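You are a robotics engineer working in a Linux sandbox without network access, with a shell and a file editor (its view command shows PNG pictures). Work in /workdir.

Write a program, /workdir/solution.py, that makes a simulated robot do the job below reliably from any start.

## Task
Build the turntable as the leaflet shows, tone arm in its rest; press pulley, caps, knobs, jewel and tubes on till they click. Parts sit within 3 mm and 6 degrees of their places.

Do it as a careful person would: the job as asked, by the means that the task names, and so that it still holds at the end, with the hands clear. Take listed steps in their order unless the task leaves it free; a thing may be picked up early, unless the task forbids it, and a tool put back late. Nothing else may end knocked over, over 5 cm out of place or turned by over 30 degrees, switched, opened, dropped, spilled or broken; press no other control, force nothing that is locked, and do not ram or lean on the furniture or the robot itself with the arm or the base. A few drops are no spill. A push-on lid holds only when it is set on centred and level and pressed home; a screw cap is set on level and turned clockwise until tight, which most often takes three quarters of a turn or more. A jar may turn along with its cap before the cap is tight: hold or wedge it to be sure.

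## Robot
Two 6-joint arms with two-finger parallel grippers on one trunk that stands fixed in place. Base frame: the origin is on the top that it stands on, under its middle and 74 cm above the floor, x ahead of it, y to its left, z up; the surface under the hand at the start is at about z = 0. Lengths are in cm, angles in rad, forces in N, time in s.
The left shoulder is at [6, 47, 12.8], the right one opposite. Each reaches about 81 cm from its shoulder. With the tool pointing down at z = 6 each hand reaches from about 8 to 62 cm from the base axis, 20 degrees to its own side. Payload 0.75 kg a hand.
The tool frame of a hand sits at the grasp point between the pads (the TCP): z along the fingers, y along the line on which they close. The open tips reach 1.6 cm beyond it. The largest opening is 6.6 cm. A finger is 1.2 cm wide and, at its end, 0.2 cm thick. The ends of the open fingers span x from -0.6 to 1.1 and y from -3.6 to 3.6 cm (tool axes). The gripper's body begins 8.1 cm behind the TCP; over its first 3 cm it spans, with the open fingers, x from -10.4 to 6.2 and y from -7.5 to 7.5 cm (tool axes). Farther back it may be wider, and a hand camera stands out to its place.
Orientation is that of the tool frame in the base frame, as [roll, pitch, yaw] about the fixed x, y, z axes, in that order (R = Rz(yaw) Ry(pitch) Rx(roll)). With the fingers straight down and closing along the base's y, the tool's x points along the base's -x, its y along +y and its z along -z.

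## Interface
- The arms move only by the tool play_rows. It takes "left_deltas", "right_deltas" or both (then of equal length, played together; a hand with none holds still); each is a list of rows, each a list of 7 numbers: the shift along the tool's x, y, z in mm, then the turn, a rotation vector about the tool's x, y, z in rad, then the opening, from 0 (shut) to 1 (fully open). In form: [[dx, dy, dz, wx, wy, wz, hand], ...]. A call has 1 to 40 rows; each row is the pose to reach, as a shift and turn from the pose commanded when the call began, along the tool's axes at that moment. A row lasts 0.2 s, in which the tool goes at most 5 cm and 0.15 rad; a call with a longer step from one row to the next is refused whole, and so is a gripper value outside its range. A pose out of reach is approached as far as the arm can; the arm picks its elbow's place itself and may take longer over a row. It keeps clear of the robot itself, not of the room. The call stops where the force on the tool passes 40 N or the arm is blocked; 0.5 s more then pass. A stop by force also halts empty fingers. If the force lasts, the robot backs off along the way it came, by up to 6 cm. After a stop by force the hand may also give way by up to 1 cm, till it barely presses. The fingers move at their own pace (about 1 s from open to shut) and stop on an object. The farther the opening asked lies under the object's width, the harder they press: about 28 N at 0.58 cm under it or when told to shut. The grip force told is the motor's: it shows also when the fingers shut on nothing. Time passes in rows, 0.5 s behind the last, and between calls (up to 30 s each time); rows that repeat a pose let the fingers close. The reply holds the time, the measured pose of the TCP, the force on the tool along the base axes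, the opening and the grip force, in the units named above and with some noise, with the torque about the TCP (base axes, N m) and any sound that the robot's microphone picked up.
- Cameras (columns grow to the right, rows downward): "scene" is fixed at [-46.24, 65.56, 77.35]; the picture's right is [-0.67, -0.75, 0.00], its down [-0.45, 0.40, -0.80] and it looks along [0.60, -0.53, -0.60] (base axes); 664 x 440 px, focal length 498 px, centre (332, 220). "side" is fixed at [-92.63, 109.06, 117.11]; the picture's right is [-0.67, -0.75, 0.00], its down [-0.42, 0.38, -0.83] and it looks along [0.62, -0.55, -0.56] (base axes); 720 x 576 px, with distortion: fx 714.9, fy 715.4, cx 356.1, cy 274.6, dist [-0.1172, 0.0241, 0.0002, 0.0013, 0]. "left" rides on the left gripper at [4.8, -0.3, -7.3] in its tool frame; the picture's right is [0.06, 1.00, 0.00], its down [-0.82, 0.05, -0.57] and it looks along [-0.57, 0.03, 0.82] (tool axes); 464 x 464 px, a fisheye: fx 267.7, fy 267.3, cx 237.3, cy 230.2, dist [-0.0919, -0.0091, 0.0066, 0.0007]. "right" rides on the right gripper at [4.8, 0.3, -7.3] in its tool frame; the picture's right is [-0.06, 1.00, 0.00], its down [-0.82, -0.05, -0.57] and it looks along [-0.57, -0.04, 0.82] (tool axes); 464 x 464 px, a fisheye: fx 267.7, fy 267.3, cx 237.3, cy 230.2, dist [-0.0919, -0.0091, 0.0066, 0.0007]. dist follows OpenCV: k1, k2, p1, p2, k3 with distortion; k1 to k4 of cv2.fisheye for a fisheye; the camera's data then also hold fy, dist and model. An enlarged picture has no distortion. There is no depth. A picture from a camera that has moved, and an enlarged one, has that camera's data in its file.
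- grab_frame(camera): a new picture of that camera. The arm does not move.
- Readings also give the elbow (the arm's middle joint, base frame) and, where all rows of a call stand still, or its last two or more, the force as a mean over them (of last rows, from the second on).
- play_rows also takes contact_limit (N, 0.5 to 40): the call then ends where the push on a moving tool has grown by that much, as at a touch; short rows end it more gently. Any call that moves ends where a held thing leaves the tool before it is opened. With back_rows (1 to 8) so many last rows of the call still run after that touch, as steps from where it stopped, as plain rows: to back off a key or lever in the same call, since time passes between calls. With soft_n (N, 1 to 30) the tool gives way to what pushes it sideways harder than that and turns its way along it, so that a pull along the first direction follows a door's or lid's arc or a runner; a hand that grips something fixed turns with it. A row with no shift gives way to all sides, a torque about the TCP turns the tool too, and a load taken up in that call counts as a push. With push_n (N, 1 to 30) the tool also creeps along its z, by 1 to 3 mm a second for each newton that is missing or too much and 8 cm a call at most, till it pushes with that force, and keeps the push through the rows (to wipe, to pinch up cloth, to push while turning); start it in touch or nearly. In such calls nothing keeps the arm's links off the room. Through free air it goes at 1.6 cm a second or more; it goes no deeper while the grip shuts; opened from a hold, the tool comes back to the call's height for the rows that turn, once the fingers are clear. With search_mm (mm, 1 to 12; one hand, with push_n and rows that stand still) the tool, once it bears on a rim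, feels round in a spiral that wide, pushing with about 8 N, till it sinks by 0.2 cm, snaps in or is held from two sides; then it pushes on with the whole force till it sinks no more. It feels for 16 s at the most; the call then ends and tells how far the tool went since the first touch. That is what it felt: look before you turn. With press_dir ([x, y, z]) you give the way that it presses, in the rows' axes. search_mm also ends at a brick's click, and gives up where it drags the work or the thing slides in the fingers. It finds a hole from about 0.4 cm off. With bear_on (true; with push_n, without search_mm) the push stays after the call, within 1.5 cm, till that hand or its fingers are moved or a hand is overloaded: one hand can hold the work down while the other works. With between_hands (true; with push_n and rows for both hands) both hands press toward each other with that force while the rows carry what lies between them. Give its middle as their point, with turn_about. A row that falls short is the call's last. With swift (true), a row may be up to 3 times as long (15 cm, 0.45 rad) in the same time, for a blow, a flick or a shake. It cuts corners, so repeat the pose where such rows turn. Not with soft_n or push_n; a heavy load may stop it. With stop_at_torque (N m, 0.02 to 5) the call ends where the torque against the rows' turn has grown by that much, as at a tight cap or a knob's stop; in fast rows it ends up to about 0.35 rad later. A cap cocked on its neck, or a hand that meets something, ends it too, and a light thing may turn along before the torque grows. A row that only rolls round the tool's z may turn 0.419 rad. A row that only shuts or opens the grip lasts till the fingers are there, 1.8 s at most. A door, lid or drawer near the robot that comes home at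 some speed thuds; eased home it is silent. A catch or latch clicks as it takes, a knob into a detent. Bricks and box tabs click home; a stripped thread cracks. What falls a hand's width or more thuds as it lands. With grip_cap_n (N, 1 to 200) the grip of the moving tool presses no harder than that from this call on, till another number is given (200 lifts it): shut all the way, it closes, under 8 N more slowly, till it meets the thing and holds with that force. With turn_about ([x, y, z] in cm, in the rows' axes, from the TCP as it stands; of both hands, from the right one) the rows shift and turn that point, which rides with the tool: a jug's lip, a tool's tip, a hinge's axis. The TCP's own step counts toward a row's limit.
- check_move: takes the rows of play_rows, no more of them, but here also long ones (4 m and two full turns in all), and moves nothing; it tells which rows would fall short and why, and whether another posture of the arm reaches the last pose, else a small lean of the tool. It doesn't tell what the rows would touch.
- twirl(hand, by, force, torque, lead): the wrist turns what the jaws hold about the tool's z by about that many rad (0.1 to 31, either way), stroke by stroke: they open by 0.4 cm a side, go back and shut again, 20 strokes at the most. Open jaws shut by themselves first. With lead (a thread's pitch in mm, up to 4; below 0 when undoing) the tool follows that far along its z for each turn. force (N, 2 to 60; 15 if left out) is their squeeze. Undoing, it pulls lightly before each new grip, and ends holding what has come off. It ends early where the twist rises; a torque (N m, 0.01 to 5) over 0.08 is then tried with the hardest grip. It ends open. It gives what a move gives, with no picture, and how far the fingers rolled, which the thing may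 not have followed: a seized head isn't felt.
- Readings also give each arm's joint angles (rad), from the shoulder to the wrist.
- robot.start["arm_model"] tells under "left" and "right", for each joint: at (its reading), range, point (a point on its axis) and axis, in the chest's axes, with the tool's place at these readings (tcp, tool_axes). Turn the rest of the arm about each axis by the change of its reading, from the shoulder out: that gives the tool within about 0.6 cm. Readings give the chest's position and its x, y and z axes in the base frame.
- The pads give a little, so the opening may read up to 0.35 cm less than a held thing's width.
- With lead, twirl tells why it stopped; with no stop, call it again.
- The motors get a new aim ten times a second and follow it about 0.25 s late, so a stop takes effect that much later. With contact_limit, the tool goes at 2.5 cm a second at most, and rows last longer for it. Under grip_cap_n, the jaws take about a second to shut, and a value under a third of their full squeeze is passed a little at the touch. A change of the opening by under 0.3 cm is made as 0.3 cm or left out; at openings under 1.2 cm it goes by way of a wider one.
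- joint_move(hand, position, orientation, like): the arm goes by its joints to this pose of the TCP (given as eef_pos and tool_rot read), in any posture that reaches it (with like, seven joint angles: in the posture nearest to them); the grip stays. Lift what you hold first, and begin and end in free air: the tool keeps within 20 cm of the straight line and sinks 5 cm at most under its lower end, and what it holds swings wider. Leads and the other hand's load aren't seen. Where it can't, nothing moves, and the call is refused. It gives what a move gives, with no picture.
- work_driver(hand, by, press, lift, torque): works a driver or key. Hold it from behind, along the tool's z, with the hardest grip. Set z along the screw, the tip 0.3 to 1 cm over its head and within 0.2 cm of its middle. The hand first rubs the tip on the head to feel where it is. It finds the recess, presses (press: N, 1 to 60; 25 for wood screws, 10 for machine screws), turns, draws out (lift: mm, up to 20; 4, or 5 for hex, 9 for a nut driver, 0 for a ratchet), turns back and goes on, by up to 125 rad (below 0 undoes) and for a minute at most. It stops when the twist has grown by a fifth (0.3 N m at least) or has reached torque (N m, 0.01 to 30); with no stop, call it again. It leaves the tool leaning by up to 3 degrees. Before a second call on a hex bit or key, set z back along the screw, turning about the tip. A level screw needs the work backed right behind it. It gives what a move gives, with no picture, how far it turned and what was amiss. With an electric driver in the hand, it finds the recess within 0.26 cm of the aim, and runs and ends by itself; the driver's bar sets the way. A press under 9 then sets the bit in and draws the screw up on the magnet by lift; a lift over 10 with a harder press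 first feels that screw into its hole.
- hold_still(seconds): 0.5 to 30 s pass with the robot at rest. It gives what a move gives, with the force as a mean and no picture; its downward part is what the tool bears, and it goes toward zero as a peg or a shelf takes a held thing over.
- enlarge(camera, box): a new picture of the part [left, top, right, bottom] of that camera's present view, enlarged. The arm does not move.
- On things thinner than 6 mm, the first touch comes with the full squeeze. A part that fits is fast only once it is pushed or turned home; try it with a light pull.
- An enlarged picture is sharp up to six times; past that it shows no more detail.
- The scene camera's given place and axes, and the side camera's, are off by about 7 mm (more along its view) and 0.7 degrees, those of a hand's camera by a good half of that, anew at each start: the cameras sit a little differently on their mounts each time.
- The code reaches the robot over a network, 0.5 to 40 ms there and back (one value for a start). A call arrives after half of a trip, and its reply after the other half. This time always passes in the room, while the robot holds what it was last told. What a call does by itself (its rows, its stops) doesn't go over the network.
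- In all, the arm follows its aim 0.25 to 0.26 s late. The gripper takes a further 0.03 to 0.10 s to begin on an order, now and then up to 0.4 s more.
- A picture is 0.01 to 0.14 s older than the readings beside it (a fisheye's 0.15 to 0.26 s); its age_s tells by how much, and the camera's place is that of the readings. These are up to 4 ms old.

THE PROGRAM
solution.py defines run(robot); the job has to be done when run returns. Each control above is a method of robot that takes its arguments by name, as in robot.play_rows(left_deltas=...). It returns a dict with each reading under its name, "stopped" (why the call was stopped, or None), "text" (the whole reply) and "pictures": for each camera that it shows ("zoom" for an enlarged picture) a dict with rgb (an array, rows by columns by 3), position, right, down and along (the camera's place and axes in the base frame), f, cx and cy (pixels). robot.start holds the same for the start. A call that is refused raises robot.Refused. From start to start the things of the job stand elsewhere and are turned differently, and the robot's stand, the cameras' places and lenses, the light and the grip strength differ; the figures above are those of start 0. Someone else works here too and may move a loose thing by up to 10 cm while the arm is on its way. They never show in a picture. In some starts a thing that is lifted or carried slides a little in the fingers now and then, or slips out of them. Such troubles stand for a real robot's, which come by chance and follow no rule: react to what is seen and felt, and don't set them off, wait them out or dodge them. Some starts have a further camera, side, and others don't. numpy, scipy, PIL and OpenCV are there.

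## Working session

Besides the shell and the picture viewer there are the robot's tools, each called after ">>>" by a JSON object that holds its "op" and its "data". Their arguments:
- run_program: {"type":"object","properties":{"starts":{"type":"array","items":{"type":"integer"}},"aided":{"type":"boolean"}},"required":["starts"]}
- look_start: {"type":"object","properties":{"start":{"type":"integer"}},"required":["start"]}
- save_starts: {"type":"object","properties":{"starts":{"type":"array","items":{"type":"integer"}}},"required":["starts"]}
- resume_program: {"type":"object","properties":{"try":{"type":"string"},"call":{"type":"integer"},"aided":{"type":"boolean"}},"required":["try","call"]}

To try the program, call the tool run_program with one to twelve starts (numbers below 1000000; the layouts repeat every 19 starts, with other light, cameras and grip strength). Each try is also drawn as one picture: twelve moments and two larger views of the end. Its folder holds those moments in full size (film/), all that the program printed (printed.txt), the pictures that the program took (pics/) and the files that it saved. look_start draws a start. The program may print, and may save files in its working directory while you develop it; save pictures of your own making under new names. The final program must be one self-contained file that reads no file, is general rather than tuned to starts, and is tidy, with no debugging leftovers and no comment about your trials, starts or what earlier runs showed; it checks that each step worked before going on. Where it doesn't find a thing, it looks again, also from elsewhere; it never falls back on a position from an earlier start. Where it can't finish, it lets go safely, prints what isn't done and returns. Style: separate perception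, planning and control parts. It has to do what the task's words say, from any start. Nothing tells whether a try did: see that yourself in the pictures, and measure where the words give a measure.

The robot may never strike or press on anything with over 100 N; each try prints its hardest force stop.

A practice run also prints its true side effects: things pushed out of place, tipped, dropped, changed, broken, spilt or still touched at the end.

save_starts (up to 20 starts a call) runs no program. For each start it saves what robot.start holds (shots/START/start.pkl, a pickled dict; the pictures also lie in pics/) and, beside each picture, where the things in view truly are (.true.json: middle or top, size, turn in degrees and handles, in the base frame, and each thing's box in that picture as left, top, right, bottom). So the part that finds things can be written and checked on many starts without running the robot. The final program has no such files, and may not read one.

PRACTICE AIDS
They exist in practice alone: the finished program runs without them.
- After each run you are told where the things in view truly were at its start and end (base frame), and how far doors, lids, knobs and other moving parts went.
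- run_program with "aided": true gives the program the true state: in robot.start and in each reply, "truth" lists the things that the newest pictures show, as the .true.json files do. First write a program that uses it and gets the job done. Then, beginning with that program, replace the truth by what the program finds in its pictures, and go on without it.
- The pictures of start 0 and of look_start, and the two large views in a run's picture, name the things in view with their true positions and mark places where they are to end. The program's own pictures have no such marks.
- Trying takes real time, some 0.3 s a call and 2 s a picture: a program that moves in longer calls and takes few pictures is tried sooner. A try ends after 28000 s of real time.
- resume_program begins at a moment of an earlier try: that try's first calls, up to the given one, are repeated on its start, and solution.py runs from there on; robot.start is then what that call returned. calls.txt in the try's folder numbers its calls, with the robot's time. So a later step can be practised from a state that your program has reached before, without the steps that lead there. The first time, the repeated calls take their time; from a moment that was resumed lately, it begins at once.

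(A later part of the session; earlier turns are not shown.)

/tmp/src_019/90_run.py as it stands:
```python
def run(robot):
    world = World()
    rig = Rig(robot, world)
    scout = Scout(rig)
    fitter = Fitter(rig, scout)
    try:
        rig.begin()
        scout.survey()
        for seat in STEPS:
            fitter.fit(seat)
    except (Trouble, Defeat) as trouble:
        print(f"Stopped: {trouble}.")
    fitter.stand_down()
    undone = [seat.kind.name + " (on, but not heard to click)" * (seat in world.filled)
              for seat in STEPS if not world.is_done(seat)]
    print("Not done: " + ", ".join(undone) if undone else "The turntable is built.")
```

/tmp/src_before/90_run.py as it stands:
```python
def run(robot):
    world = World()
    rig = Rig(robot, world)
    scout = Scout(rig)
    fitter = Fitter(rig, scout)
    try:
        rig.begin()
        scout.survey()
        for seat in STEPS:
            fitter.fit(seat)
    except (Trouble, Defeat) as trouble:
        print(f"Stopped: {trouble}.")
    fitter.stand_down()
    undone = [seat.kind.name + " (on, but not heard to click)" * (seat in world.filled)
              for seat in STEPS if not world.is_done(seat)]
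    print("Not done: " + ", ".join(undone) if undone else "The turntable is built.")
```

View /workdir/runs/053_start115/film.png

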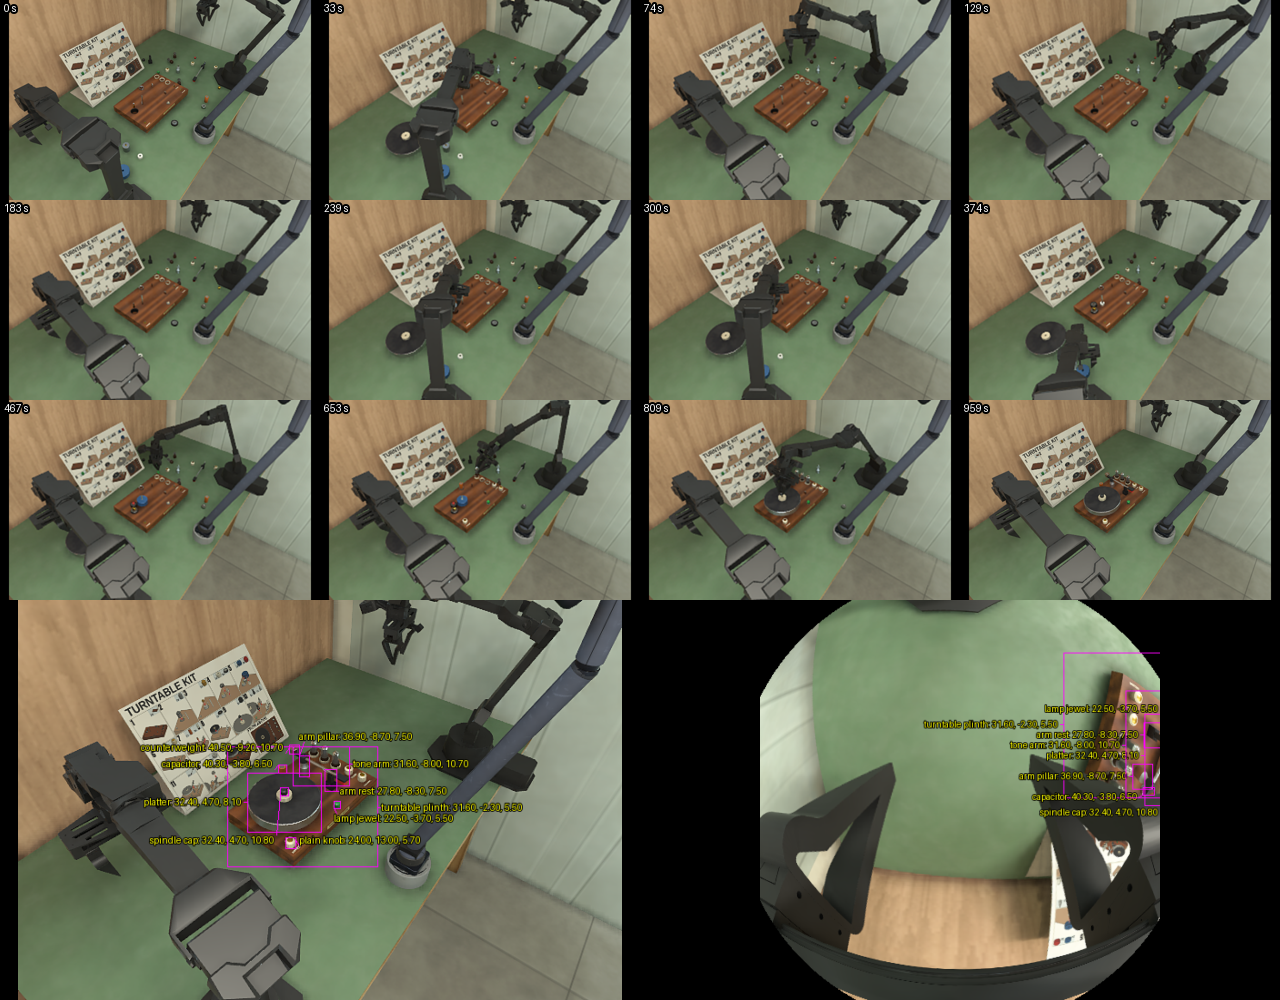

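```bash
cd /workdir && cat runs/053_start115/printed.txt; tail -50 runs/053_start115/calls.txt | cut -c1-170; ls runs/053_start115/pics | tail -24 | tr '\n' ' '; cat src/80_fitter.py
```

```text
The turntable is built.
453 867.5 s play_rows
454 870.0 s play_rows
455 871.9 s play_rows
456 873.4 s play_rows
457 874.3 s play_rows
458 875.0 s play_rows
459 875.9 s play_rows
460 878.4 s play_rows
461 878.4 s grab_frame
462 885.3 s play_rows
463 885.3 s grab_frame
464 887.9 s play_rows
465 888.9 s play_rows
466 889.5 s play_rows
467 895.2 s play_rows
468 895.2 s grab_frame
469 897.5 s play_rows
470 900.0 s play_rows
471 902.8 s play_rows
472 904.5 s play_rows
473 905.4 s play_rows
474 906.1 s play_rows
475 907.0 s play_rows
476 909.3 s play_rows
477 909.3 s grab_frame
478 915.3 s play_rows
479 915.3 s grab_frame
480 917.7 s play_rows
481 918.6 s play_rows
482 919.3 s play_rows
483 924.6 s play_rows
484 924.6 s grab_frame
485 926.7 s play_rows
486 927.6 s play_rows
487 930.3 s play_rows
488 932.0 s play_rows
489 934.7 s play_rows
490 935.6 s play_rows
491 936.3 s play_rows
492 937.6 s play_rows
493 939.7 s play_rows
494 939.7 s grab_frame
495 943.6 s play_rows
496 943.6 s grab_frame
497 943.6 s enlarge
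498 948.3 s play_rows
499 953.2 s play_rows
500 953.2 s grab_frame
501 953.2 s enlarge
502 958.7 s play_rows
496_right.json 496_right.png 506_right.json 506_right.png 508_right.json 508_right.png 513_right.json 513_right.png 523_right.json 523_right.png 525_right.json 525_right.png 530_right.json 530_right.png 540_right.json 540_right.png 542_right.json 542_right.png 543_zoom.json 543_zoom.png 547_left.json 547_left.png 548_zoom.json 548_zoom.png # =============================================================================
# Control: taking the parts and fitting them
# =============================================================================

OUTLINED = 0.15          # the least that a part's edges bear it out, whatever it mirrors
HOME = 0.25              # a part that is nearer than this to its home is down
PUSHES = (6.0, 12.0, 17.0, 22.0, 26.0, 29.0, 32.0, 35.0, 38.0, 41.0)     # N; a push fit is tried with each in turn
FIRM = 32.0              # N, as measured; more than any push fit takes
AIM_OFFSETS = [(0, 0, 0)] * 3 + [(0.12, 0, 0), (-0.12, 0, 0), (0, 0.12, 0), (0, -0.12, 0)]


class Fitter:
    """Brings the parts to their seats one at a time, and checks each step."""

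    def __init__(self, rig, scout):
        self.rig, self.scout, self.world = rig, scout, rig.world
        self.move = None            # the move under way
        self.in_doubt = None        # a part that may no longer be where it was last known to be
        self.firm_presses = 0       # with which the part now due has been tried in vain
        self.poke_shift = {}        # by arm: where to press that part, from its middle

    def fit(self, seat):
        failures = collections.Counter()
        self.firm_presses, self.poke_shift = 0, {side: np.zeros(3) for side in SIDES}
        for _ in range(24):
            try:
                self.empty_hand()
                if seat in self.world.filled:
                    self.poke(seat, failures)
                else:
                    self.carry_out(self.choose(seat, failures))
                if self.world.is_done(seat) or self.firm_presses >= 8:
                    return
            except Trouble as trouble:
                print(f"{seat.kind.name}: {trouble}; trying again")
                failures[self.move and self.move.grip] += 1
        raise Defeat(f"the {seat.kind.name} could not be fitted")

    def choose(self, seat, failures):
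        """The next move towards filling a seat. Missing parts are looked for first."""
        if self.in_doubt is not None:
            if self.in_doubt.confirmed:
                self.world.missed.append(self.in_doubt)
            self.scout.find_again(self.in_doubt.kind, self.in_doubt.centre)
            self.in_doubt = None
        if not any(part.kind is seat.kind for part in self.world.loose):
            self.scout.find_again(seat.kind, self.world.plinth[:3, 3])
        if move := next_move(self.world, seat, self.rig.in_reach, failures):
            return move
        self.in_doubt = next((part for part in self.world.loose if part.kind is seat.kind), None)
        if self.in_doubt is None:
            raise Defeat(f"the {seat.kind.name} is not to be found")
        if failures[None] > 2:
            raise Defeat(f"the {seat.kind.name} cannot be reached")
        self.world.loose.remove(self.in_doubt)
        raise Trouble("it seems to lie out of reach")

    def carry_out(self, move):
        self.move = move
        sighted = self.look_ahead(move) if move.seat and move.part.kind is PLATTER else None
        if self.pick(move):
            self.insert(move, sighted) if move.seat else self.put_down(move, move.place)
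        self.move = None

    def look_ahead(self, move):
        """Sights the plinth with the empty hand from over the seat, for a part that will hide it from the camera."""
        self.rig.travel(move.grip.side, joints_for(move.grip.side, move.hover))
        return self.sight_plinth_at(self.rig.look(move.grip.side), move.seat)

    def empty_hand(self):
        """Leaves the hand empty and in free air, if a move has been broken off."""
        if self.move is None:
            return
        arm = self.rig.arms[self.move.grip.side]
        if arm.holds:
            self.put_down(self.move, self.move.pick)
            self.in_doubt = self.world.loose.pop()
            self.in_doubt.confirmed = self.move.part.confirmed
        else:
            if arm.load and self.in_doubt is None:
                self.in_doubt = Part(arm.load.kind, arm.pose @ arm.load.pose)
            arm.set_jaws(self.move.grip.opening)
            if arm.pose[2, 3] < 20.0:
                arm.reach(raised(arm.side, arm.pose, arm.pose[2, 3] + 4.0), free=False)
        self.move = None

    def pick(self, move):
        """Looks at the part from just above, and takes it if it lies as was planned for."""
        part, side, kind = move.part, move.grip.side, move.part.kind
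        arm = self.rig.use(side)
        arm.jaws = move.grip.opening / FULL_OPENING
        rise = apply(part.pose, kind.points)[:, 2].max() - apply(move.pick, PINCH)[2] + 2.2
        self.rig.travel(side, joints_for(side, raised(side, move.pick, move.pick[2, 3] + rise)))
        view = self.rig.look(side)
        sighting = Closeup(view, view.picture, self.scout.in_view(view, part)).pin_down(part)
        self.world.loose.remove(part)
        self.in_doubt = part
        if sighting.score < RECOGNISED and not (part.confirmed and sighting.edges > OUTLINED):
            return False
        held = inverse(move.pick) @ part.pose
        goal = sighting.part.pose @ inverse(held)
        gap = self.rig.obstacles(side).gap(joints_for(side, goal), bare_hull(arm.opening))
        if np.linalg.norm(sighting.part.centre - part.centre) > 1.0 or gap < 0.1:
            self.world.loose.append(sighting.part)
            self.in_doubt = None
            return False
        move.pick = goal
        arm.reach(*[raised(side, goal, goal[2, 3] + height) for height in (rise - 1.0, 1.0, 0.0)], speed=1.5)
        arm.settle(goal, 0.12, 0.1)
        if arm.pose[2, 3] > goal[2, 3] + 0.4:
            raise Trouble("the fingers came down on something")
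        actual = inverse(arm.pose) @ sighting.part.pose
        arm.grasp(Part(kind, shifted(actual, (held - actual)[:3, 3] * [0, 1, 0])), move.grip.hold.width)
        self.in_doubt = None
        return True

    def look_at_load(self, arm):
        """Learns how the part sits in the fingers. Returns the view."""
        view = self.rig.look(arm.side)
        held, fit = sight_held(view, arm.load)
        if fit.support > 0.25:
            arm.load.pose = held
        return view

    def put_down(self, move, tool):
        """Sets the held part down where it would rest with the tool at this pose."""
        arm, kind = self.rig.arms[move.grip.side], move.part.kind
        level = Part(kind, tool @ inverse(move.grip.tool(kind))).level
        self.rig.travel(arm.side, joints_for(arm.side, shifted(tool, 1.5 * UP)))
        self.look_at_load(arm)
        part = Part(kind, settled(kind, tool @ arm.load.pose))
        part.pose = resting(kind, part.pose[:3, :3], np.array([*part.centre[:2], level]))
        way = Approach(part.pose, arm.load, arm.pose)
        arm.reach(way.tool(0.5), speed=0.8)
        for depth in (0.0, 0.15):
            if way.height(arm.pose) > 0.03:
                arm.reach(way.tool(-depth), speed=0.4, free=False)
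        self.world.loose.append(Part(kind, settled(kind, way.home)))
        self.let_go(arm)

    def let_go(self, arm):
        """Opens the fingers and draws them up clear of the part."""
        top = apply(arm.pose @ arm.load.pose, arm.load.kind.points)[:, 2].max()
        arm.set_jaws(min(arm.load_width + 0.8, FULL_OPENING))
        arm.reach(raised(arm.side, arm.pose, arm.pose[2, 3] + top - apply(arm.pose, PINCH)[2] + 2.5), free=False)

    def insert(self, move, sighted):
        """Sets the held part on its seat. The plinth is looked at from there, unless it has been `sighted` before.
        A part that stops just short of its home again and again is taken to be down."""
        arm, seat, depth, hover = self.rig.arms[move.grip.side], move.seat, move.seat.depth, move.hover
        self.rig.travel(arm.side, joints_for(arm.side, hover))
        self.rig.listen()
        self.firm_presses = 0
        for attempt, offset in enumerate(AIM_OFFSETS):
            view = self.look_at_load(arm)
            plinth = self.sight_plinth_at(view, seat) if sighted is None else sighted
            way = Approach(shifted(plinth @ seat.pose, offset), arm.load, arm.pose)
            arm.reach(way.tool(depth + 0.4), speed=0.8)
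            arm.settle(way.tool(depth + 0.4), 0.06, 0.2)
            if self.slide_down(arm, way, depth, HOME + (0.2 if seat.clicks else min(0.06 * attempt, 0.18))):
                break
            arm.relax()
            arm.reach(raised(arm.side, arm.pose, hover[2, 3]), hover, speed=1.0, free=False)
        else:
            raise Trouble("it does not go onto its seat")
        pushes = PUSHES[1:5] if seat.kind is TUBE else PUSHES[:3] if seat.clicks else (4.0,)
        self.press_home(arm, way.tool(0.0), way.held[:3, 3], pushes)
        self.world.filled.append(seat)
        self.let_go(arm)
        self.check_fitted(seat, self.rig.look(arm.side))

    def sight_plinth_at(self, view, seat):
        """The plinth's pose as it shows about a seat."""
        arm = self.rig.arms[view.side]
        screens = [view.hand, (arm.load.solids if arm.load else [], inverse(arm.model.camera))]
        plinth, fit = sight_seat(view, self.world.turntable(), self.world.plinth, seat, screens)
        if fit.support < 0.3 or np.linalg.norm((plinth @ seat.pose - self.world.plinth @ seat.pose)[:2, 3]) > 1.3:
            arm.reach(raised(arm.side, arm.pose, 22.0))
            self.scout.find_plinth()
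            raise Trouble("the plinth did not show where it was expected")
        return plinth

    def slide_down(self, arm, way, depth, near):
        """Lowers the part step by step, and jiggles it if it sticks once it has begun to enter.
        Returns whether it came `near` its home."""
        stuck = 0
        while (height := way.height(arm.pose)) > near:
            entered, on_chamfer = height < depth - 0.35, height < depth - 0.15
            if stuck > (3 if entered else 2 if on_chamfer else 1):
                return False
            if stuck:
                arm.press(way.tool(height - 0.1), way.foot(arm.pose), 2.0 + 2.0 * stuck, wiggle=1.5 * on_chamfer)
            else:
                step = min(height, 1.2 if entered else height - depth + 0.55)
                arm.reach(way.tool(height - step), speed=0.8 if entered else 0.25, free=False)
            if np.linalg.norm((way.foot(arm.pose) - way.home[:3, 3])[:2]) > 0.6:
                return False
            gained = height - way.height(arm.pose)
            stuck = 0 if gained > (0.25 if stuck else max(step - 0.25, 0.1)) else stuck + 1
        return True

    def press_home(self, arm, tool, point, pushes):
        """Pushes down at a point of the tool's frame, harder and harder till there is a click, the tool sinks
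        past where it should end, or the push is firm. Returns whether it came to a firm push, and the point's drift."""
        try:
            for push in pushes:
                sunk = tool[2, 3] - arm.pose[2, 3]
                if self.rig.clicked or sunk > 0.6 or (push > 20.0 and arm.force > FIRM):
                    break
                arm.press(shifted(tool, -sunk * UP), apply(arm.pose, point), push)
        except Trouble:
            if arm.aim_known:
                raise
            return True, np.zeros(3)
        firm, drift = arm.force > FIRM, (apply(arm.pose, point) - apply(tool, point)) * [1, 1, 0]
        arm.relax()
        return firm, drift

    def poke(self, seat, failures):
        """Presses a fitted part home with the shut fingertips. As a push off its middle cocks it, the next one
        is aimed against the way in which this one drifts."""
        part = Part(seat.kind, self.world.plinth @ seat.pose)
        choice = Planner(self.world, part, self.rig.in_reach, failures).best_poke()
        if choice is None:
            raise Defeat(f"the {seat.kind.name} cannot be pressed on")
        poke, poised = choice
        failures[poke] += 1
        arm = self.rig.use(poke.side)
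        arm.jaws = 0.0
        self.rig.travel(arm.side, joints_for(arm.side, raised(arm.side, poised, poised[2, 3] + 1.0)))
        plinth = self.sight_plinth_at(self.rig.look(arm.side), seat)
        poised = shifted(plinth @ inverse(self.world.plinth) @ poised, self.poke_shift[arm.side])
        arm.reach(poised, speed=0.6)
        arm.settle(poised, 0.06, 0.15)
        touching = shifted(poised, -poke.POISE * UP)
        arm.reach(touching, speed=0.3, free=False)
        firm, drift = self.press_home(arm, touching, np.array([TIP_X, 0.0, TIP_Z]), PUSHES)
        self.poke_shift[arm.side] = np.clip(self.poke_shift[arm.side] - 0.1 * unit(drift), -0.25, 0.25)
        arm.reach(raised(arm.side, arm.pose, poised[2, 3] + 2.0), speed=1.0, free=False)
        self.check_fitted(seat)
        self.firm_presses += firm

    def check_fitted(self, seat, view=None):
        """Makes sure that a part is home: by its click, or else by sight, in case of doubt from several sides.
        If it is not, it counts as loose again."""
        if seat.clicks and self.rig.clicked:
            self.world.clicked.append(seat)
            return
        home, found = Part(seat.kind, self.world.plinth @ seat.pose), None
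        at_hand = [(view, view.picture)] if view else []
        for view, picture in itertools.chain(at_hand, itertools.islice(self.scout.close_looks(home), 3)):
            step = sight_fitted(view, picture, self.world, seat)
            if step is not None and step[2] < 0.55 and np.linalg.norm(step[3:]) < min(0.1, 0.6 / seat.kind.extent):
                return
            found = found if step is None else step
        self.world.vacate(seat)
        if found is None:
            self.in_doubt = home
        else:
            self.world.loose.append(Part(seat.kind, nudged(home.pose, found)))
        raise Trouble("it is not in its place")

    def stand_down(self):
        """Sets down whatever is still held, and parks the working arm."""
        for _ in range(3):
            try:
                self.empty_hand()
                return self.rig.use(None)
            except Trouble as trouble:
                print(f"While clearing the hands: {trouble}")
```

```bash
cd /workdir && python3 -c "
import cv2,numpy as np
n=['506_right','508_right','513_right','523_right','530_right','540_right','543_zoom','548_zoom']
im=[cv2.resize(cv2.imread(f'runs/053_start115/pics/{x}.png'),(464,464)) for x in n]
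for i,x in zip(im,n): cv2.putText(i,x,(5,20),0,.6,(0,255,255),1)
cv2.imwrite('/tmp/a.png',np.vstack([np.hstack(im[:4]),np.hstack(im[4:])]))"; sed -n 196,218p src/38_view.py; cat src/90_run.py; grep -n "TONE_ARM" src/*.py
```

```text
            weight = information @ np.linalg.inv(np.eye(6) + view_doubt @ information)
            total, pull = total + weight, pull + weight @ difference(view.camera @ fit.pose, rough)
    return nudged(rough, np.linalg.solve(total, pull) * [1, 1, 0, 0, 0, 1])


def map_table(world, views):
    """Sets how far the table reaches and where the leaflet stands, from where these views show bare table."""
    def stand_foot(x, y):
        beside = np.maximum(-x, np.abs(y) - 21)
        return (x < 6) * ((beside < 0) - 1.0 * ((beside > 0) & (beside < 3)))

    grid = level_grid(TABLE_AREA, 0.5)
    bare, odd = np.zeros(grid.shape[:2], bool), np.zeros(grid.shape[:2], bool)
    for view in views:
        steep = unit(view.camera[:3, 3] - grid)[..., 2] > 0.45
        open_to_view = view.clear & ~view.covered(world.things(), 4)
        bare |= steep & (view.sample(open_to_view & ~view.odd, grid) > 0.9)
        odd |= steep & (view.sample(open_to_view & view.odd, grid) > 0.9)
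    bare = cv2.morphologyEx(bare.astype(np.uint8), cv2.MORPH_OPEN, disc(3)) > 0
    world.table = tuple((min(low, seen.min(initial=0.0)), max(high, seen.max(initial=0.0)))
                        for (low, high), seen in zip(SAFE_AREA, grid[bare].T))
    votes = np.where(bare, -1.0, odd) * inside(grid, ((38.0, world.table[0][1] - 2), world.table[1]))
    score, at = best_placing(votes.astype(np.float32), grid, stand_foot, np.radians(np.arange(-12, 12.1, 1.0)))
def run(robot):
    """Builds the turntable, clears the hands and tells what is not done."""
    world = World()
    rig = Rig(robot, world)
    scout = Scout(rig)
    fitter = Fitter(rig, scout)
    try:
        rig.begin()
        scout.survey()
        for seat in STEPS:
            fitter.fit(seat)
    except Exception as trouble:     # whatever ends the work, the hands are still to be cleared
        print(f"Stopped: {trouble}.")
    fitter.stand_down()
    undone = [seat.kind.name + " (on, but not heard to click)" * (seat in world.filled)
              for seat in STEPS if not world.is_done(seat)]
    print("Not done: " + ", ".join(undone) if undone else "The turntable is built.")
src/15_kit.py:223:TONE_ARM = Kind("tone arm",
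src/15_kit.py:286:         Seat(TONE_ARM, PILLAR_PIN, 3.98, 5.78),
```

View /tmp/a.png

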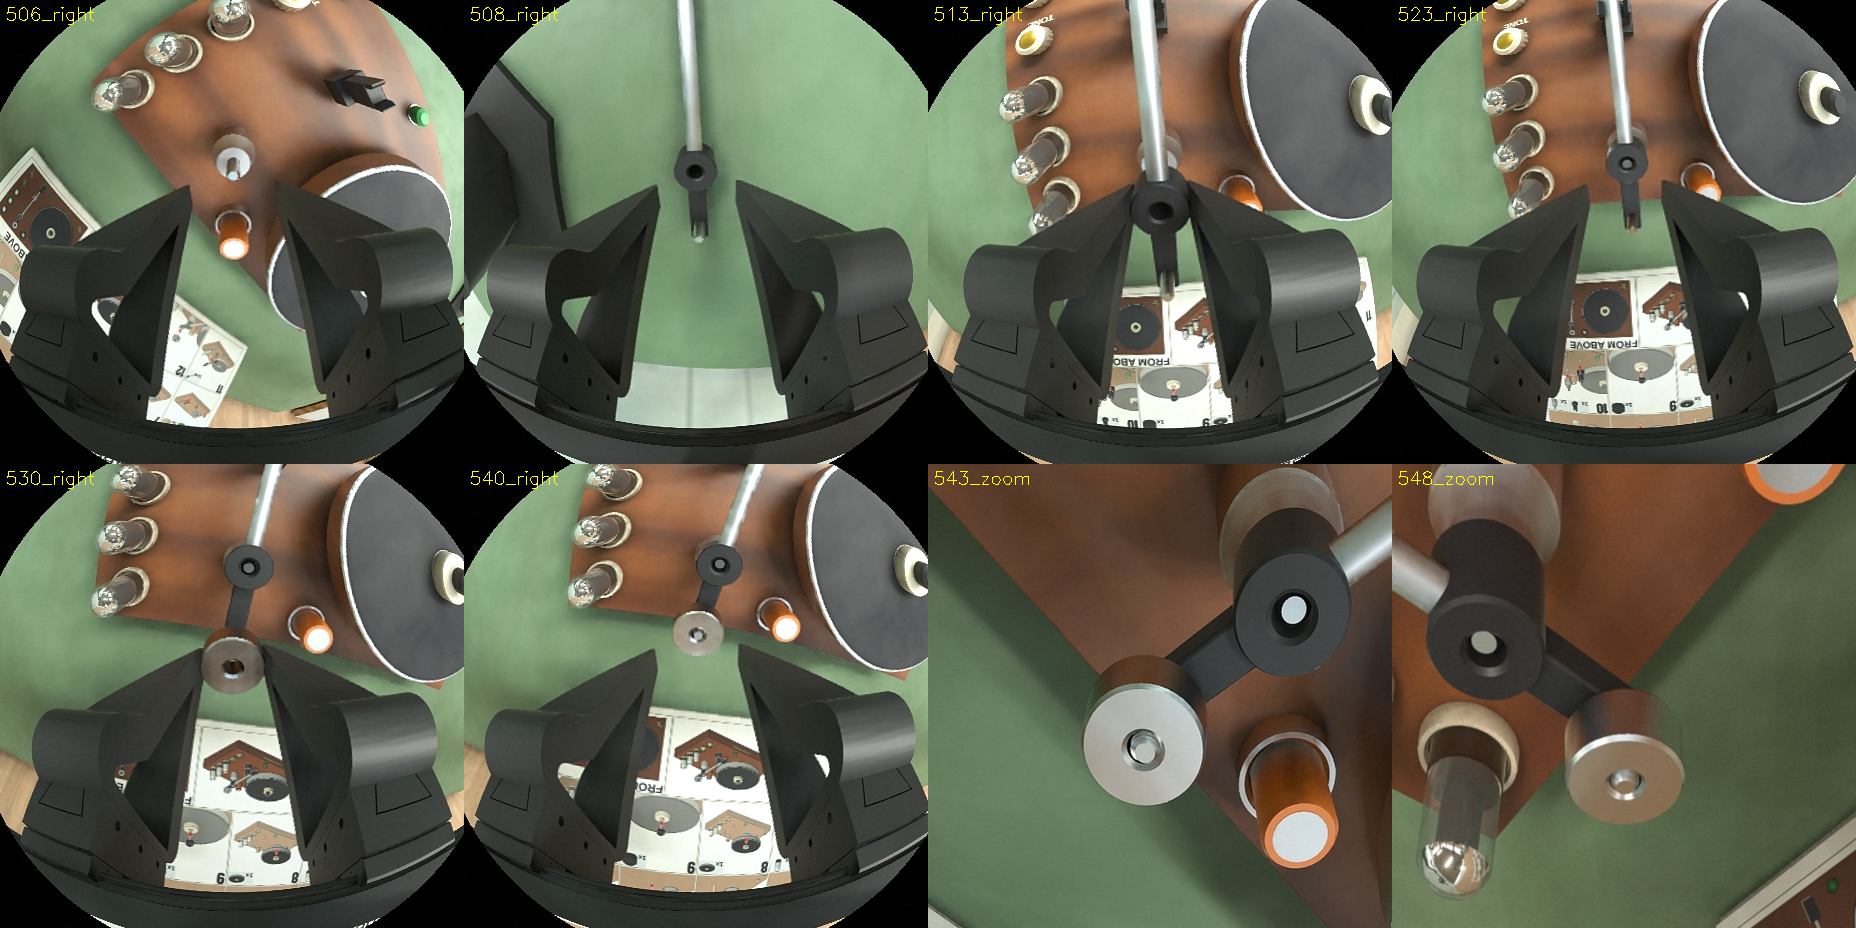

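```bash
cd /workdir && ls runs/053_start115; sed -n 1,110p src/15_kit.py; sed -n 205,290p src/15_kit.py
```

```text
calls.txt
film
film.png
pics
printed.txt
solution.py
# =============================================================================
# The kit: shapes of the plinth and the parts (cm), and the leaflet's steps
# =============================================================================

DECK_HEIGHT = 4.6     # the plinth's frame lies in the middle of its deck
DECK_CORNER = np.array([17.0, 11.0])
MAT_HEIGHT = 2.5      # of the platter's top above its foot


def pin(x, y, radius, foot, top):
    tip = max(radius - 0.12, radius * 2 / 3)
    return post(x, y, [(radius, foot), (radius, top - 0.22), (tip, top)], [(radius, foot), (tip, top)])


def socket(x, y, outer, inner, height):
    return post(x, y, [(outer, 0.0), (outer, height - 0.13)], [(outer, 0.0), (outer, height), (inner, height - 0.12)])


def knob_shaft(x, y):
    corners = [(x + 0.605 * math.sin(k * math.pi / 3), y + 0.605 * math.cos(k * math.pi / 3), z)
               for k in range(6) for z in (0.0, 0.21)]
    return [Block(corners), pin(x, y, 0.3, 0.21, 1.2)]


WELL, IDLER_PIN, SPINDLE = (-12.82, 0.5), (-11.14, 2.45), (-7.0, 0.5)
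LAMP, CAPACITOR_RING, PILLAR_PIN, REST_PEG = (1.8, -9.0), (1.2, 8.8), (6.2, 5.5), (6.2, -3.5)
KNOB_SHAFTS = [(-14.9, -8.3), (13.8, -3.8), (13.8, -8.2)]
TUBE_SOCKETS = [(13.8, 8.5), (13.8, 4.6), (13.8, 0.7)]

PLINTH = [box((-17.0, 17.0), (-11.0, 11.0), (-3.72, 0.0)),
          post(*WELL, [(1.97, -0.1), (1.97, 0.02)], [(1.97, 0.025)]),
          post(*IDLER_PIN, [(0.5, 0.0), (0.5, 1.4)]), pin(*IDLER_PIN, 0.3, 1.4, 3.0),
          pin(*SPINDLE, 0.36, 0.0, 6.32),
          post(*LAMP, [(0.9, 0.0), (0.9, 0.23)], [(0.9, 0.23)]), pin(*LAMP, 0.4, 0.23, 1.03),
          socket(*CAPACITOR_RING, 1.325, 1.037, 1.0), pin(*PILLAR_PIN, 0.4, 0.0, 2.2),
          Block([(REST_PEG[0] + i * x, REST_PEG[1] + j * y, z) for i in (-1, 1) for j in (-1, 1)
                 for x, y, z in ((0.3, 0.6, 0.0), (0.3, 0.6, 1.41), (0.176, 0.475, 1.62))]),
          *[solid for shaft in KNOB_SHAFTS for solid in knob_shaft(*shaft)],
          *[socket(*place, 1.428, 1.14, 0.7) for place in TUBE_SOCKETS]]


def wheel(radius, height, bore, *marks, chamfer=0.06):
    side = [(radius, chamfer), (radius, height - chamfer), (radius - chamfer, height)]
    return [Lathe([(radius - chamfer, 0.0), *side], side + [(r, z) for r in (bore, *marks) for z in (0.0, height)])]


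def cap(radius, height, bore, *marks, chamfer=0.06):
    profile = [(radius - chamfer, 0.0), (radius, chamfer), (radius, height - 0.3), (radius - 0.3, height)][not chamfer:]
    return [Lathe(profile, profile + [(bore, 0.0), (bore + 0.12, 0.0)] + [(r, height) for r in marks])]


# Hues against that of the green table (see `hue`): the usual one, and its spread.
PAINTS = {"table": ((0.0, 0.0, -0.1), (0.05, 0.05, 0.35)), "wood": ((0.75, -0.12, -0.3), (0.17, 0.13, 0.35)),
          "black": ((0.16, 0.21, -0.8), (0.06, 0.07, 0.32)), "steel": ((0.15, 0.21, 0.2), (0.05, 0.05, 0.33)),
          "cream": ((0.19, 0.08, 0.25), (0.06, 0.07, 0.4)), "glass": ((0.1, 0.13, -0.38), (0.06, 0.08, 0.28)),
          "brass": ((0.41, -0.8, -0.4), (0.11, 0.28, 0.45)), "brown": ((0.37, 0.01, -0.8), (0.11, 0.08, 0.3)),
          "orange": ((0.62, -0.38, -0.25), (0.13, 0.18, 0.4)), "red": ((1.15, 0.07, -0.48), (0.16, 0.11, 0.32)),
          "green": ((-0.83, -0.48, -0.48), (0.18, 0.12, 0.3)), "blue": ((-0.2, 0.53, -0.15), (0.12, 0.12, 0.35)),
          "hole": ((0.2, 0.0, -1.5), (0.9, 0.7, 0.42)), "dull": ((0.15, 0.0, -0.6), (0.15, 0.15, 0.5))}


def band(colour, radius, height):
    """A circle of points where a part has this colour."""
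    return colour, sample_circle(radius + 0.005, height + 0.005, 0.35)[0]


def stripe(colour, start, end):
    return colour, sample_line(np.array(start), np.array(end), 0.25)[0]


def gleam(colour, radius, foot, top):
    """Stripes along the upper side of a cylinder that lies with its x axis down."""
    return [stripe(colour, *[rot_z(turn) @ [-radius - 0.005, 0.0, z] for z in (foot, top)])
            for turn in (-0.5, 0.0, 0.5)]


def faces(colour, radius, height):
    """Such circles on the top and on the underside."""
    return [band(colour, radius, height), band(colour, radius, -0.01)]


def underside(colour, radius):
    """Such a circle on a cap's underside, and its dark bore."""
    return [band(colour, radius, -0.01), band("hole", 0.15, -0.01)]


UPRIGHT, LYING, UPSIDE_DOWN = np.eye(3), rot_y(math.pi / 2), rot_y(math.pi)
CAP_RESTS = (UPRIGHT, LYING, rot_y(0.75 * math.pi), UPSIDE_DOWN)


@dataclass(frozen=True, eq=False)
class Hold:
    """A place where the fingers can take a part."""
    width: float            # between the fingers
    height: float           # of the fingertips' ends above the part's foot
    spin: int = 0           # the way round the part (degrees)
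    frame: np.ndarray = None      # that stands in for the part's own, if the hold is good for carrying only
    risk: float = 0.0       # what it costs to plan with this hold
    endwise: bool = False
    slope: float = 0.28     # the most that the line between the fingers may rise along its length


def by_its_ends(length, radius, skews=(0,)):
    """The holds on the two ends of a round part that lies. Those askew are set off towards its top, which is round."""
    lying = pose((0.0, radius, length / 2), turn_between([0.0, 1.0, 0.0], UP))
    return [Hold(length, max(radius - 0.5, 0.25), flip + skew, lying @ pose((skew / 75, 0.0, 0.0)),
                 risk=2.3 if skew else 1.5, endwise=True)
            for flip in (0, 180) for skew in skews]


                    *underside("black", 0.7)],
                   [Hold(1.92, 0.35)], rests=CAP_RESTS)
REST = Kind("arm rest",
            [box((-0.94, 0.94), (-1.2, 1.2), (0.0, 2.05)), box((-0.8, 0.8), (-0.56, 0.56), (2.05, 4.8)),
             *[Block([(side * x, y, z) for y in (-0.56, 0.56)
                      for x, z in ((0.5, 4.8), (0.8, 4.8), (0.8, 5.82), (0.5, 5.5))]) for side in (1, -1)]],
            [stripe("black", (x, y, 2.1), (x, y, 4.7)) for x, y in ((0.81, 0), (-0.81, 0), (0, 0.57), (0, -0.57))]
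            + [stripe("black", (-0.6, y, z), (0.6, y, z))
               for y, z in ((1.21, 1.0), (-1.21, 1.0), (0.9, 2.06), (-0.9, 2.06), (0.0, 4.81))]
            + [stripe("black", (x, -0.4, 5.68), (x, 0.4, 5.68)) for x in (0.65, -0.65)],
            [Hold(1.12, 3.0), Hold(1.6, 3.0, 90)], turns=2, rests=(UPRIGHT, LYING, LYING @ rot_z(math.pi / 2)))
PILLAR = Kind("arm pillar",
              [Lathe([(1.3, 0.0), (1.3, 2.4), (0.9, 3.0), (0.9, 3.98)],
                     [(0.45, 0.0), (1.3, 0.05), (1.3, 2.4), (0.9, 3.98)]),
               pin(0, 0, 0.35, 3.98, 5.78)],
              [band("steel", 0.63, 3.98), band("steel", 0.08, 5.78)], [Hold(2.6, 1.3)], polished=True,
              lying_paint=[*gleam("steel", 1.3, 0.0, 2.4), *gleam("steel", 0.9, 3.0, 3.98),
                           *gleam("steel", 0.35, 3.98, 5.56)])
TONE_ARM = Kind("tone arm",
                [Lathe([(1.07, 0.0), (1.07, 2.0)], [(1.07, 0.02), (1.07, 2.0), (0.48, 2.0)]),
                 box((-0.5, 0.5), (0.85, 4.3), (0.9, 1.6)), pin(0, 3.45, 0.3, 1.6, 3.05),
                 rod((0, -1.0, 1.3), (0, -12.1, 1.3), 0.33), box((-0.86, 0.86), (-15.25, -12.1), (1.0, 1.6)),
                 box((-0.72, 0.72), (-14.95, -12.8), (0.0, 1.0))],
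                [band("black", 0.78, 2.0), stripe("black", (0, 1.3, 1.61), (0, 2.8, 1.61)),
                 stripe("steel", (0, -2.0, 1.64), (0, -11.0, 1.64)),
                 stripe("black", (0, -12.5, 1.61), (0, -15.0, 1.61)),
                 *[stripe("red", (x, -13.1, z), (x, -14.6, z))
                   for x, z in ((0.73, 0.45), (-0.73, 0.45), (0.0, -0.01))]],
                [Hold(2.14, 0.6, 90), Hold(2.14, 0.6, -90),
                 *by_its_rod(4.5, (0,), 0.55, 0.28), *by_its_rod(9.0, (0,), 0.55, 0.28),
                 *by_its_rod(4.5, (12, -12, 20, -20), 0.5, 0.5),
                 *by_its_rod(4.5, (45, -45, 90, -90, 135, -135), 0.38, 0.75)], turns=1,
                rests=(*[rot_y(math.radians(roll)) for roll in (0, 90, -90, 133, -133)],
                       rot([0.077, 0, 0]) @ UPSIDE_DOWN),
                lying_paint=[stripe(colour, (side * x, *start), (side * x, *end))
                             for side in (1, -1) for colour, x, start, end in (
                    ("steel", 0.34, (-4.0, 1.3), (-9.0, 1.3)), ("steel", 0.31, (3.45, 1.7), (3.45, 2.8)),
                    ("black", 0.51, (1.3, 1.25), (4.1, 1.25)), ("black", 1.08, (0.0, 0.2), (0.0, 1.8)),
                    ("black", 0.87, (-12.4, 1.3), (-15.0, 1.3)),
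                    ("red", 0.73, (-13.0, 0.3), (-14.8, 0.3)), ("red", 0.73, (-13.0, 0.6), (-14.8, 0.6)))])
COUNTERWEIGHT = Kind("counterweight", wheel(1.25, 1.3, 0.435),
                     faces("steel", 0.8, 1.3), [Hold(2.5, 0.4)], reversible=True,
                     lying_paint=gleam("steel", 1.25, 0.06, 1.24), polished=True)


@dataclass(eq=False)
class Seat:
    """Where a part belongs, in the plinth's frame."""
    kind: Kind
    place: tuple
    height: float       # of the part's foot once it is home
    mouth: float        # of the part's foot when it first meets its pin or socket
    clicks: bool = False

    @property
    def depth(self):
        return self.mouth - self.height

    @property
    def pose(self):
        return pose((*self.place, self.height))

    @property
    def solids(self):
        return moved(self.kind.solids, self.pose)


STEPS = [Seat(MOTOR, WELL, -2.4, 0.0),
         Seat(PULLEY, WELL, 1.25, 2.2, clicks=True),
         Seat(IDLER, IDLER_PIN, 1.4, 3.0),
         Seat(BEARING, SPINDLE, 0.0, 6.32),
         Seat(DRUM, SPINDLE, 1.2, 6.32),
         Seat(IDLER_CAP, IDLER_PIN, 2.35, 3.0, clicks=True),
         Seat(JEWEL, LAMP, 0.25, 1.03, clicks=True),
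         *[Seat(KNOB, shaft, 0.25, 1.2, clicks=True) for shaft in KNOB_SHAFTS],
         Seat(CAPACITOR, CAPACITOR_RING, 0.0, 1.0),
         *[Seat(TUBE, place, 0.0, 0.7, clicks=True) for place in TUBE_SOCKETS],
         Seat(PLATTER, SPINDLE, 1.7, 4.3),
         Seat(SPINDLE_CAP, SPINDLE, 5.5, 6.32, clicks=True),
         Seat(REST, REST_PEG, 0.0, 1.62),
         Seat(PILLAR, PILLAR_PIN, 0.0, 2.2),
         Seat(TONE_ARM, PILLAR_PIN, 3.98, 5.78),
         Seat(COUNTERWEIGHT, (PILLAR_PIN[0], PILLAR_PIN[1] + 3.45), 5.45, 7.03)]
KINDS = list(dict.fromkeys(seat.kind for seat in STEPS))
```

```bash
cd /workdir && grep -n "def sight_fitted" -B22 -A32 src/39_parts.py; grep -n "^class World" -A100 src/22_room.py; grep -n "def close_looks" -A32 src/70_scout.py
```

```text
273-    prior = in_axes(to_camera[:3, :3], firmness((0.2, 0.08, 0.12), (1.0, 2.5, 1.0)))
274-    down = view.model.camera[:3, :3] @ view.camera[2, :3] * -1.0
275-    options = []
276-    for slide, swing in itertools.product((0.0, 0.35, 0.7), (0.0, 0.2, -0.2)):
277-        start = to_camera @ pose(PINCH + slide * down, rot_y(swing)) @ pose(-PINCH) @ load.pose
278-        fit = fit_edges([view.picture], load.kind.solids, start, prior, [view.hand], (8, 6, 4, 3, 2, 2))
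279-        unlikely = 0.06 * bool(slide or swing) + 0.8 * np.linalg.norm((fit.pose - start)[:3, 3])
280-        options.append((fit.support - unlikely, fit))
281-    best = max(options, key=lambda option: option[0])[1]
282-    return view.model.camera @ best.pose, best
283-
284-
285-def showing_through(picture, solids, T, screens, cover):
286-    """How clearly those edges of `solids` at T show that the screen `cover` ought to hide, 0 to 1."""
287-    points, tangents = edges_in(picture, solids, T, screens, pitch=2.0, most=5000)
288-    covered = ~showing(picture, T, points, [cover])
289-    if covered.sum() < 4:
290-        return 0.0
291-    offsets, clarity = picture.find_edges(*picture.trace(apply(T, points[covered]), tangents[covered] @ T[:3, :3].T), 2)
292-    return float(np.mean(clarity * np.exp(-(offsets / 1.2) ** 2)))
293-
294-
295:def sight_fitted(view, picture, world, seat):
296-    """Looks for a part on its seat. Returns its step from home in the base frame, or None if it is not there."""
297-    back = inverse(view.camera)
298-    others = PLINTH + [solid for other in world.filled if other is not seat for solid in other.solids]
299-    plinth = sight_seat(view, others, world.plinth, seat, [view.hand])[0]
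300-    home, screens = plinth @ seat.pose, view.screens(moved(others, plinth))
301-    beneath = [solid for solid in others if solid.slim and math.dist(solid.centre[:2], seat.place) < 4.0]
302-    prior = in_axes(back[:3, :3], firmness((0.04, 0.04, 0.5), (2.0, 2.0, 3.0)))
303-    best, least = None, 0.17
304-    for height in np.arange(0.0, seat.depth + 0.4, 0.8):
305-        start = back @ shifted(home, UP * height)
306-        fit = fit_edges([picture], seat.kind.solids, start, prior, screens, (12, 8, 6, 4, 3, 2))
307-        score = fit.support - showing_through(picture, beneath, back @ plinth, screens, (seat.kind.solids, fit.pose))
308-        if score > least and fit.count > 15:
309-            best, least = difference(view.camera @ fit.pose, home), max(score + 0.1, 0.35)
310-    return best
311-
312-
68:class World:
69-    """What is known of the table and the things on it."""
70-
71-    def __init__(self):
72-        self.plinth = None
73-        self.stand = UNSEEN_STAND
74-        self.table = SAFE_AREA
75-        self.loose = []      # parts that lie about
76-        self.filled = []     # seats that have their part
77-        self.clicked = []    # seats whose part has been heard to click
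78-        self.missed = []     # parts that the fingers did not get where they had been seen
79-
80-    def is_done(self, seat):
81-        return seat in self.filled and (seat in self.clicked or not seat.clicks)
82-
83-    def vacate(self, seat):
84-        self.filled = [other for other in self.filled if other is not seat]
85-        self.clicked = [other for other in self.clicked if other is not seat]
86-
87-    def furniture(self):
88-        return [self.stand, *MAST, *arm_base("left"), *arm_base("right")]
89-
90-    def turntable(self):
91-        """The plinth with the parts fitted so far, in the plinth's frame."""
92-        return PLINTH + [solid for seat in self.filled for solid in seat.solids]
93-
94-    def things(self, without=None):
95-        """The turntable and the loose parts, in the base frame."""
96-        solids = [] if self.plinth is None else moved(self.turntable(), self.plinth)
97-        return solids + [solid for part in self.loose if part is not without for solid in part.solids]
98-
99-    def beyond_deck(self, points):
100-        """How far points lie outside the deck, seen from above."""
101-        return (np.abs(apply(inverse(self.plinth), points)[..., :2]) - DECK_CORNER).max(-1)
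102-
103-    def outward(self, point):
104-        """The level direction from the nearest point of the deck to a point beside it."""
105-        local = apply(inverse(self.plinth), point)[:2]
106-        return self.plinth[:3, :2] @ unit(local - np.clip(local, -DECK_CORNER, DECK_CORNER))
107-
108-    def tiles(self, kind):
109-        """Points within 5 cm of all the places where a part would not stand out against the table: on the deck,
110-        along the plinth's foot, on the platter and, if it is small and matt, along the foot of the leaflet's stand."""
111-        deck = [(x, y, 0.0) for x in (-12.6, -4.2, 4.2, 12.6) for y in (-7.2, 0.0, 7.2)]
112-        foot = [(x, y, -DECK_HEIGHT) for x in (-18.0, -9.0, 0.0, 9.0, 18.0) for y in (-12.0, -4.0, 4.0, 12.0)
113-                if abs(x) > DECK_CORNER[0] or abs(y) > DECK_CORNER[1]]
114-        mat = np.array([(x, y, MAT_HEIGHT) for x in (-4.5, 4.5) for y in (-4.5, 4.5)])
115-        platters = [self.plinth @ seat.pose for seat in self.filled if seat.kind is PLATTER]
116-        platters += [part.pose for part in self.loose if part.kind is PLATTER]
117-        small_and_matt = kind.extent < 1.6 and not kind.polished
118-        by_stand = np.linspace(*self.stand.corners[[0, 4]], 6 if small_and_matt else 0) - [2.0, 0.0, 0.0]
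119-        return np.concatenate([apply(self.plinth, np.array(deck + foot)), by_stand, *(apply(T, mat) for T in platters)])
120-
121-    def has_room_for(self, part):
122-        """Whether the part can be there without cutting into what is known, or hanging in the air."""
123-        points, beneath = apply(part.pose, part.kind.points), np.array([[*part.centre[:2], part.level]])
124-        return (nearest(self.things(), points, 0.0) > -0.6 and nearest(self.furniture(), part.centre[None], 0.1) > 0.0
125-                and (part.level < 1.5 or nearest(self.things(), beneath, 9.0) < 0.4 + 0.2 * part.kind.extent))
126-
127-    def trust_in(self, part):
128-        """1, less for each vain attempt to take this part in this place, the more so in this posture."""
129-        return math.prod(0.88 if part.lies_like(other) else 0.94 for other in self.missed if part.matches(other))
130-
131-    def missing(self):
132-        """The kinds of the parts that are neither fitted nor known to lie somewhere, one entry a part."""
133-        kinds = [seat.kind for seat in STEPS if seat not in self.filled]
134-        for part in self.loose:
135-            if part.kind in kinds:
136-                kinds.remove(part.kind)
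137-        return kinds
138-
139-    def lacks(self, part):
140-        """Whether this may be one of the missing parts."""
141-        return part.kind in self.missing() and self.has_room_for(part)
142-
143-    def when_due(self, kind, tidied):
144-        """This world as it will be when the last part of a kind is due, and that part's seat.
145-        Unless `tidied`, the parts that are fitted by then also still lie about."""
146-        later = copy.copy(self)
147-        seat = [seat for seat in STEPS if seat.kind is kind][-1]
148-        later.filled = STEPS[:STEPS.index(seat)]
149-        later.loose = [part for part in self.loose if not tidied or KINDS.index(part.kind) >= KINDS.index(kind)]
150-        return later, seat
151-
152-    def note_plinth(self, sighted):
153-        """Enters a sighted pose of the plinth, unless it bears out the known one."""
154-        at_corner = [1, 1, 0, 0, 0, DECK_CORNER[0]]
155-        if self.plinth is None or np.linalg.norm(difference(sighted, self.plinth) * at_corner) > 0.7:
156-            self.plinth = sighted
157-            for part in self.loose:
158-                part.can_wait = False
159-
160-    def take_note(self, part):
161-        """Enters a sighted part. Returns whether that told anything new."""
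162-        for known in self.loose:
163-            if known.kind is part.kind and np.linalg.norm(known.centre - part.centre) < 1.8:
164-                known.pose = part.pose
165-                return False
166-        if part.kind not in self.missing():
167-            return False
168-        self.loose.append(part)
127:    def close_looks(self, part):
128-        """Yields views of a part's place from up to five sides, each with an enlarged picture of it."""
129-        for view in self.views_of(part.centre, 19.0 + 0.7 * part.kind.extent):
130-            yield view, self.rig.zoom(view, part.centre, part.kind.extent + 2.0)
131-
132-    def follow_hints(self):
133-        """Looks closely wherever a missing part has been glimpsed."""
134-        for hint in best_first(self.hints):
135-            part = hint.part
136-            if self.world.lacks(part) and not any(map(part.matches, self.hunches)):
137-                self.inspect(part)
138-        self.hints = []
139-        self.act_on_hunches(CONVINCING)
140-
141-    def act_on_hunches(self, least=LIKELY):
142-        """Takes the parts that are still missing to be where they showed best, with this score at `least`."""
143-        for part, score in sorted(self.hunches.items(), key=lambda hunch: -hunch[1]):
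144-            if score >= least:
145-                del self.hunches[part]
146-                if self.world.lacks(part):
147-                    self.world.take_note(part)
148-
149-    def inspect(self, glimpsed):
150-        """Looks at a thing from several sides, and enters the part on which the views agree."""
151-        inquiry, part, score = Inquiry(self.world, glimpsed), None, 0.0
152-        for count, (view, picture) in enumerate(self.close_looks(glimpsed), 1):
153-            inquiry.add(Closeup(view, picture, self.in_view(view)))
154-            part, score, lead = inquiry.verdict()
155-            if count == 3 and score < SURE:
156-                inquiry.allow_for_props()
157-                part, score, lead = inquiry.verdict()
158-            too_low, enough = ((FAINT, 1.0), (0.0, SURE), (LIKELY, CONVINCING))[min(count, 3) - 1]
159-            if score < too_low or (score > enough and lead > 0.05):
```

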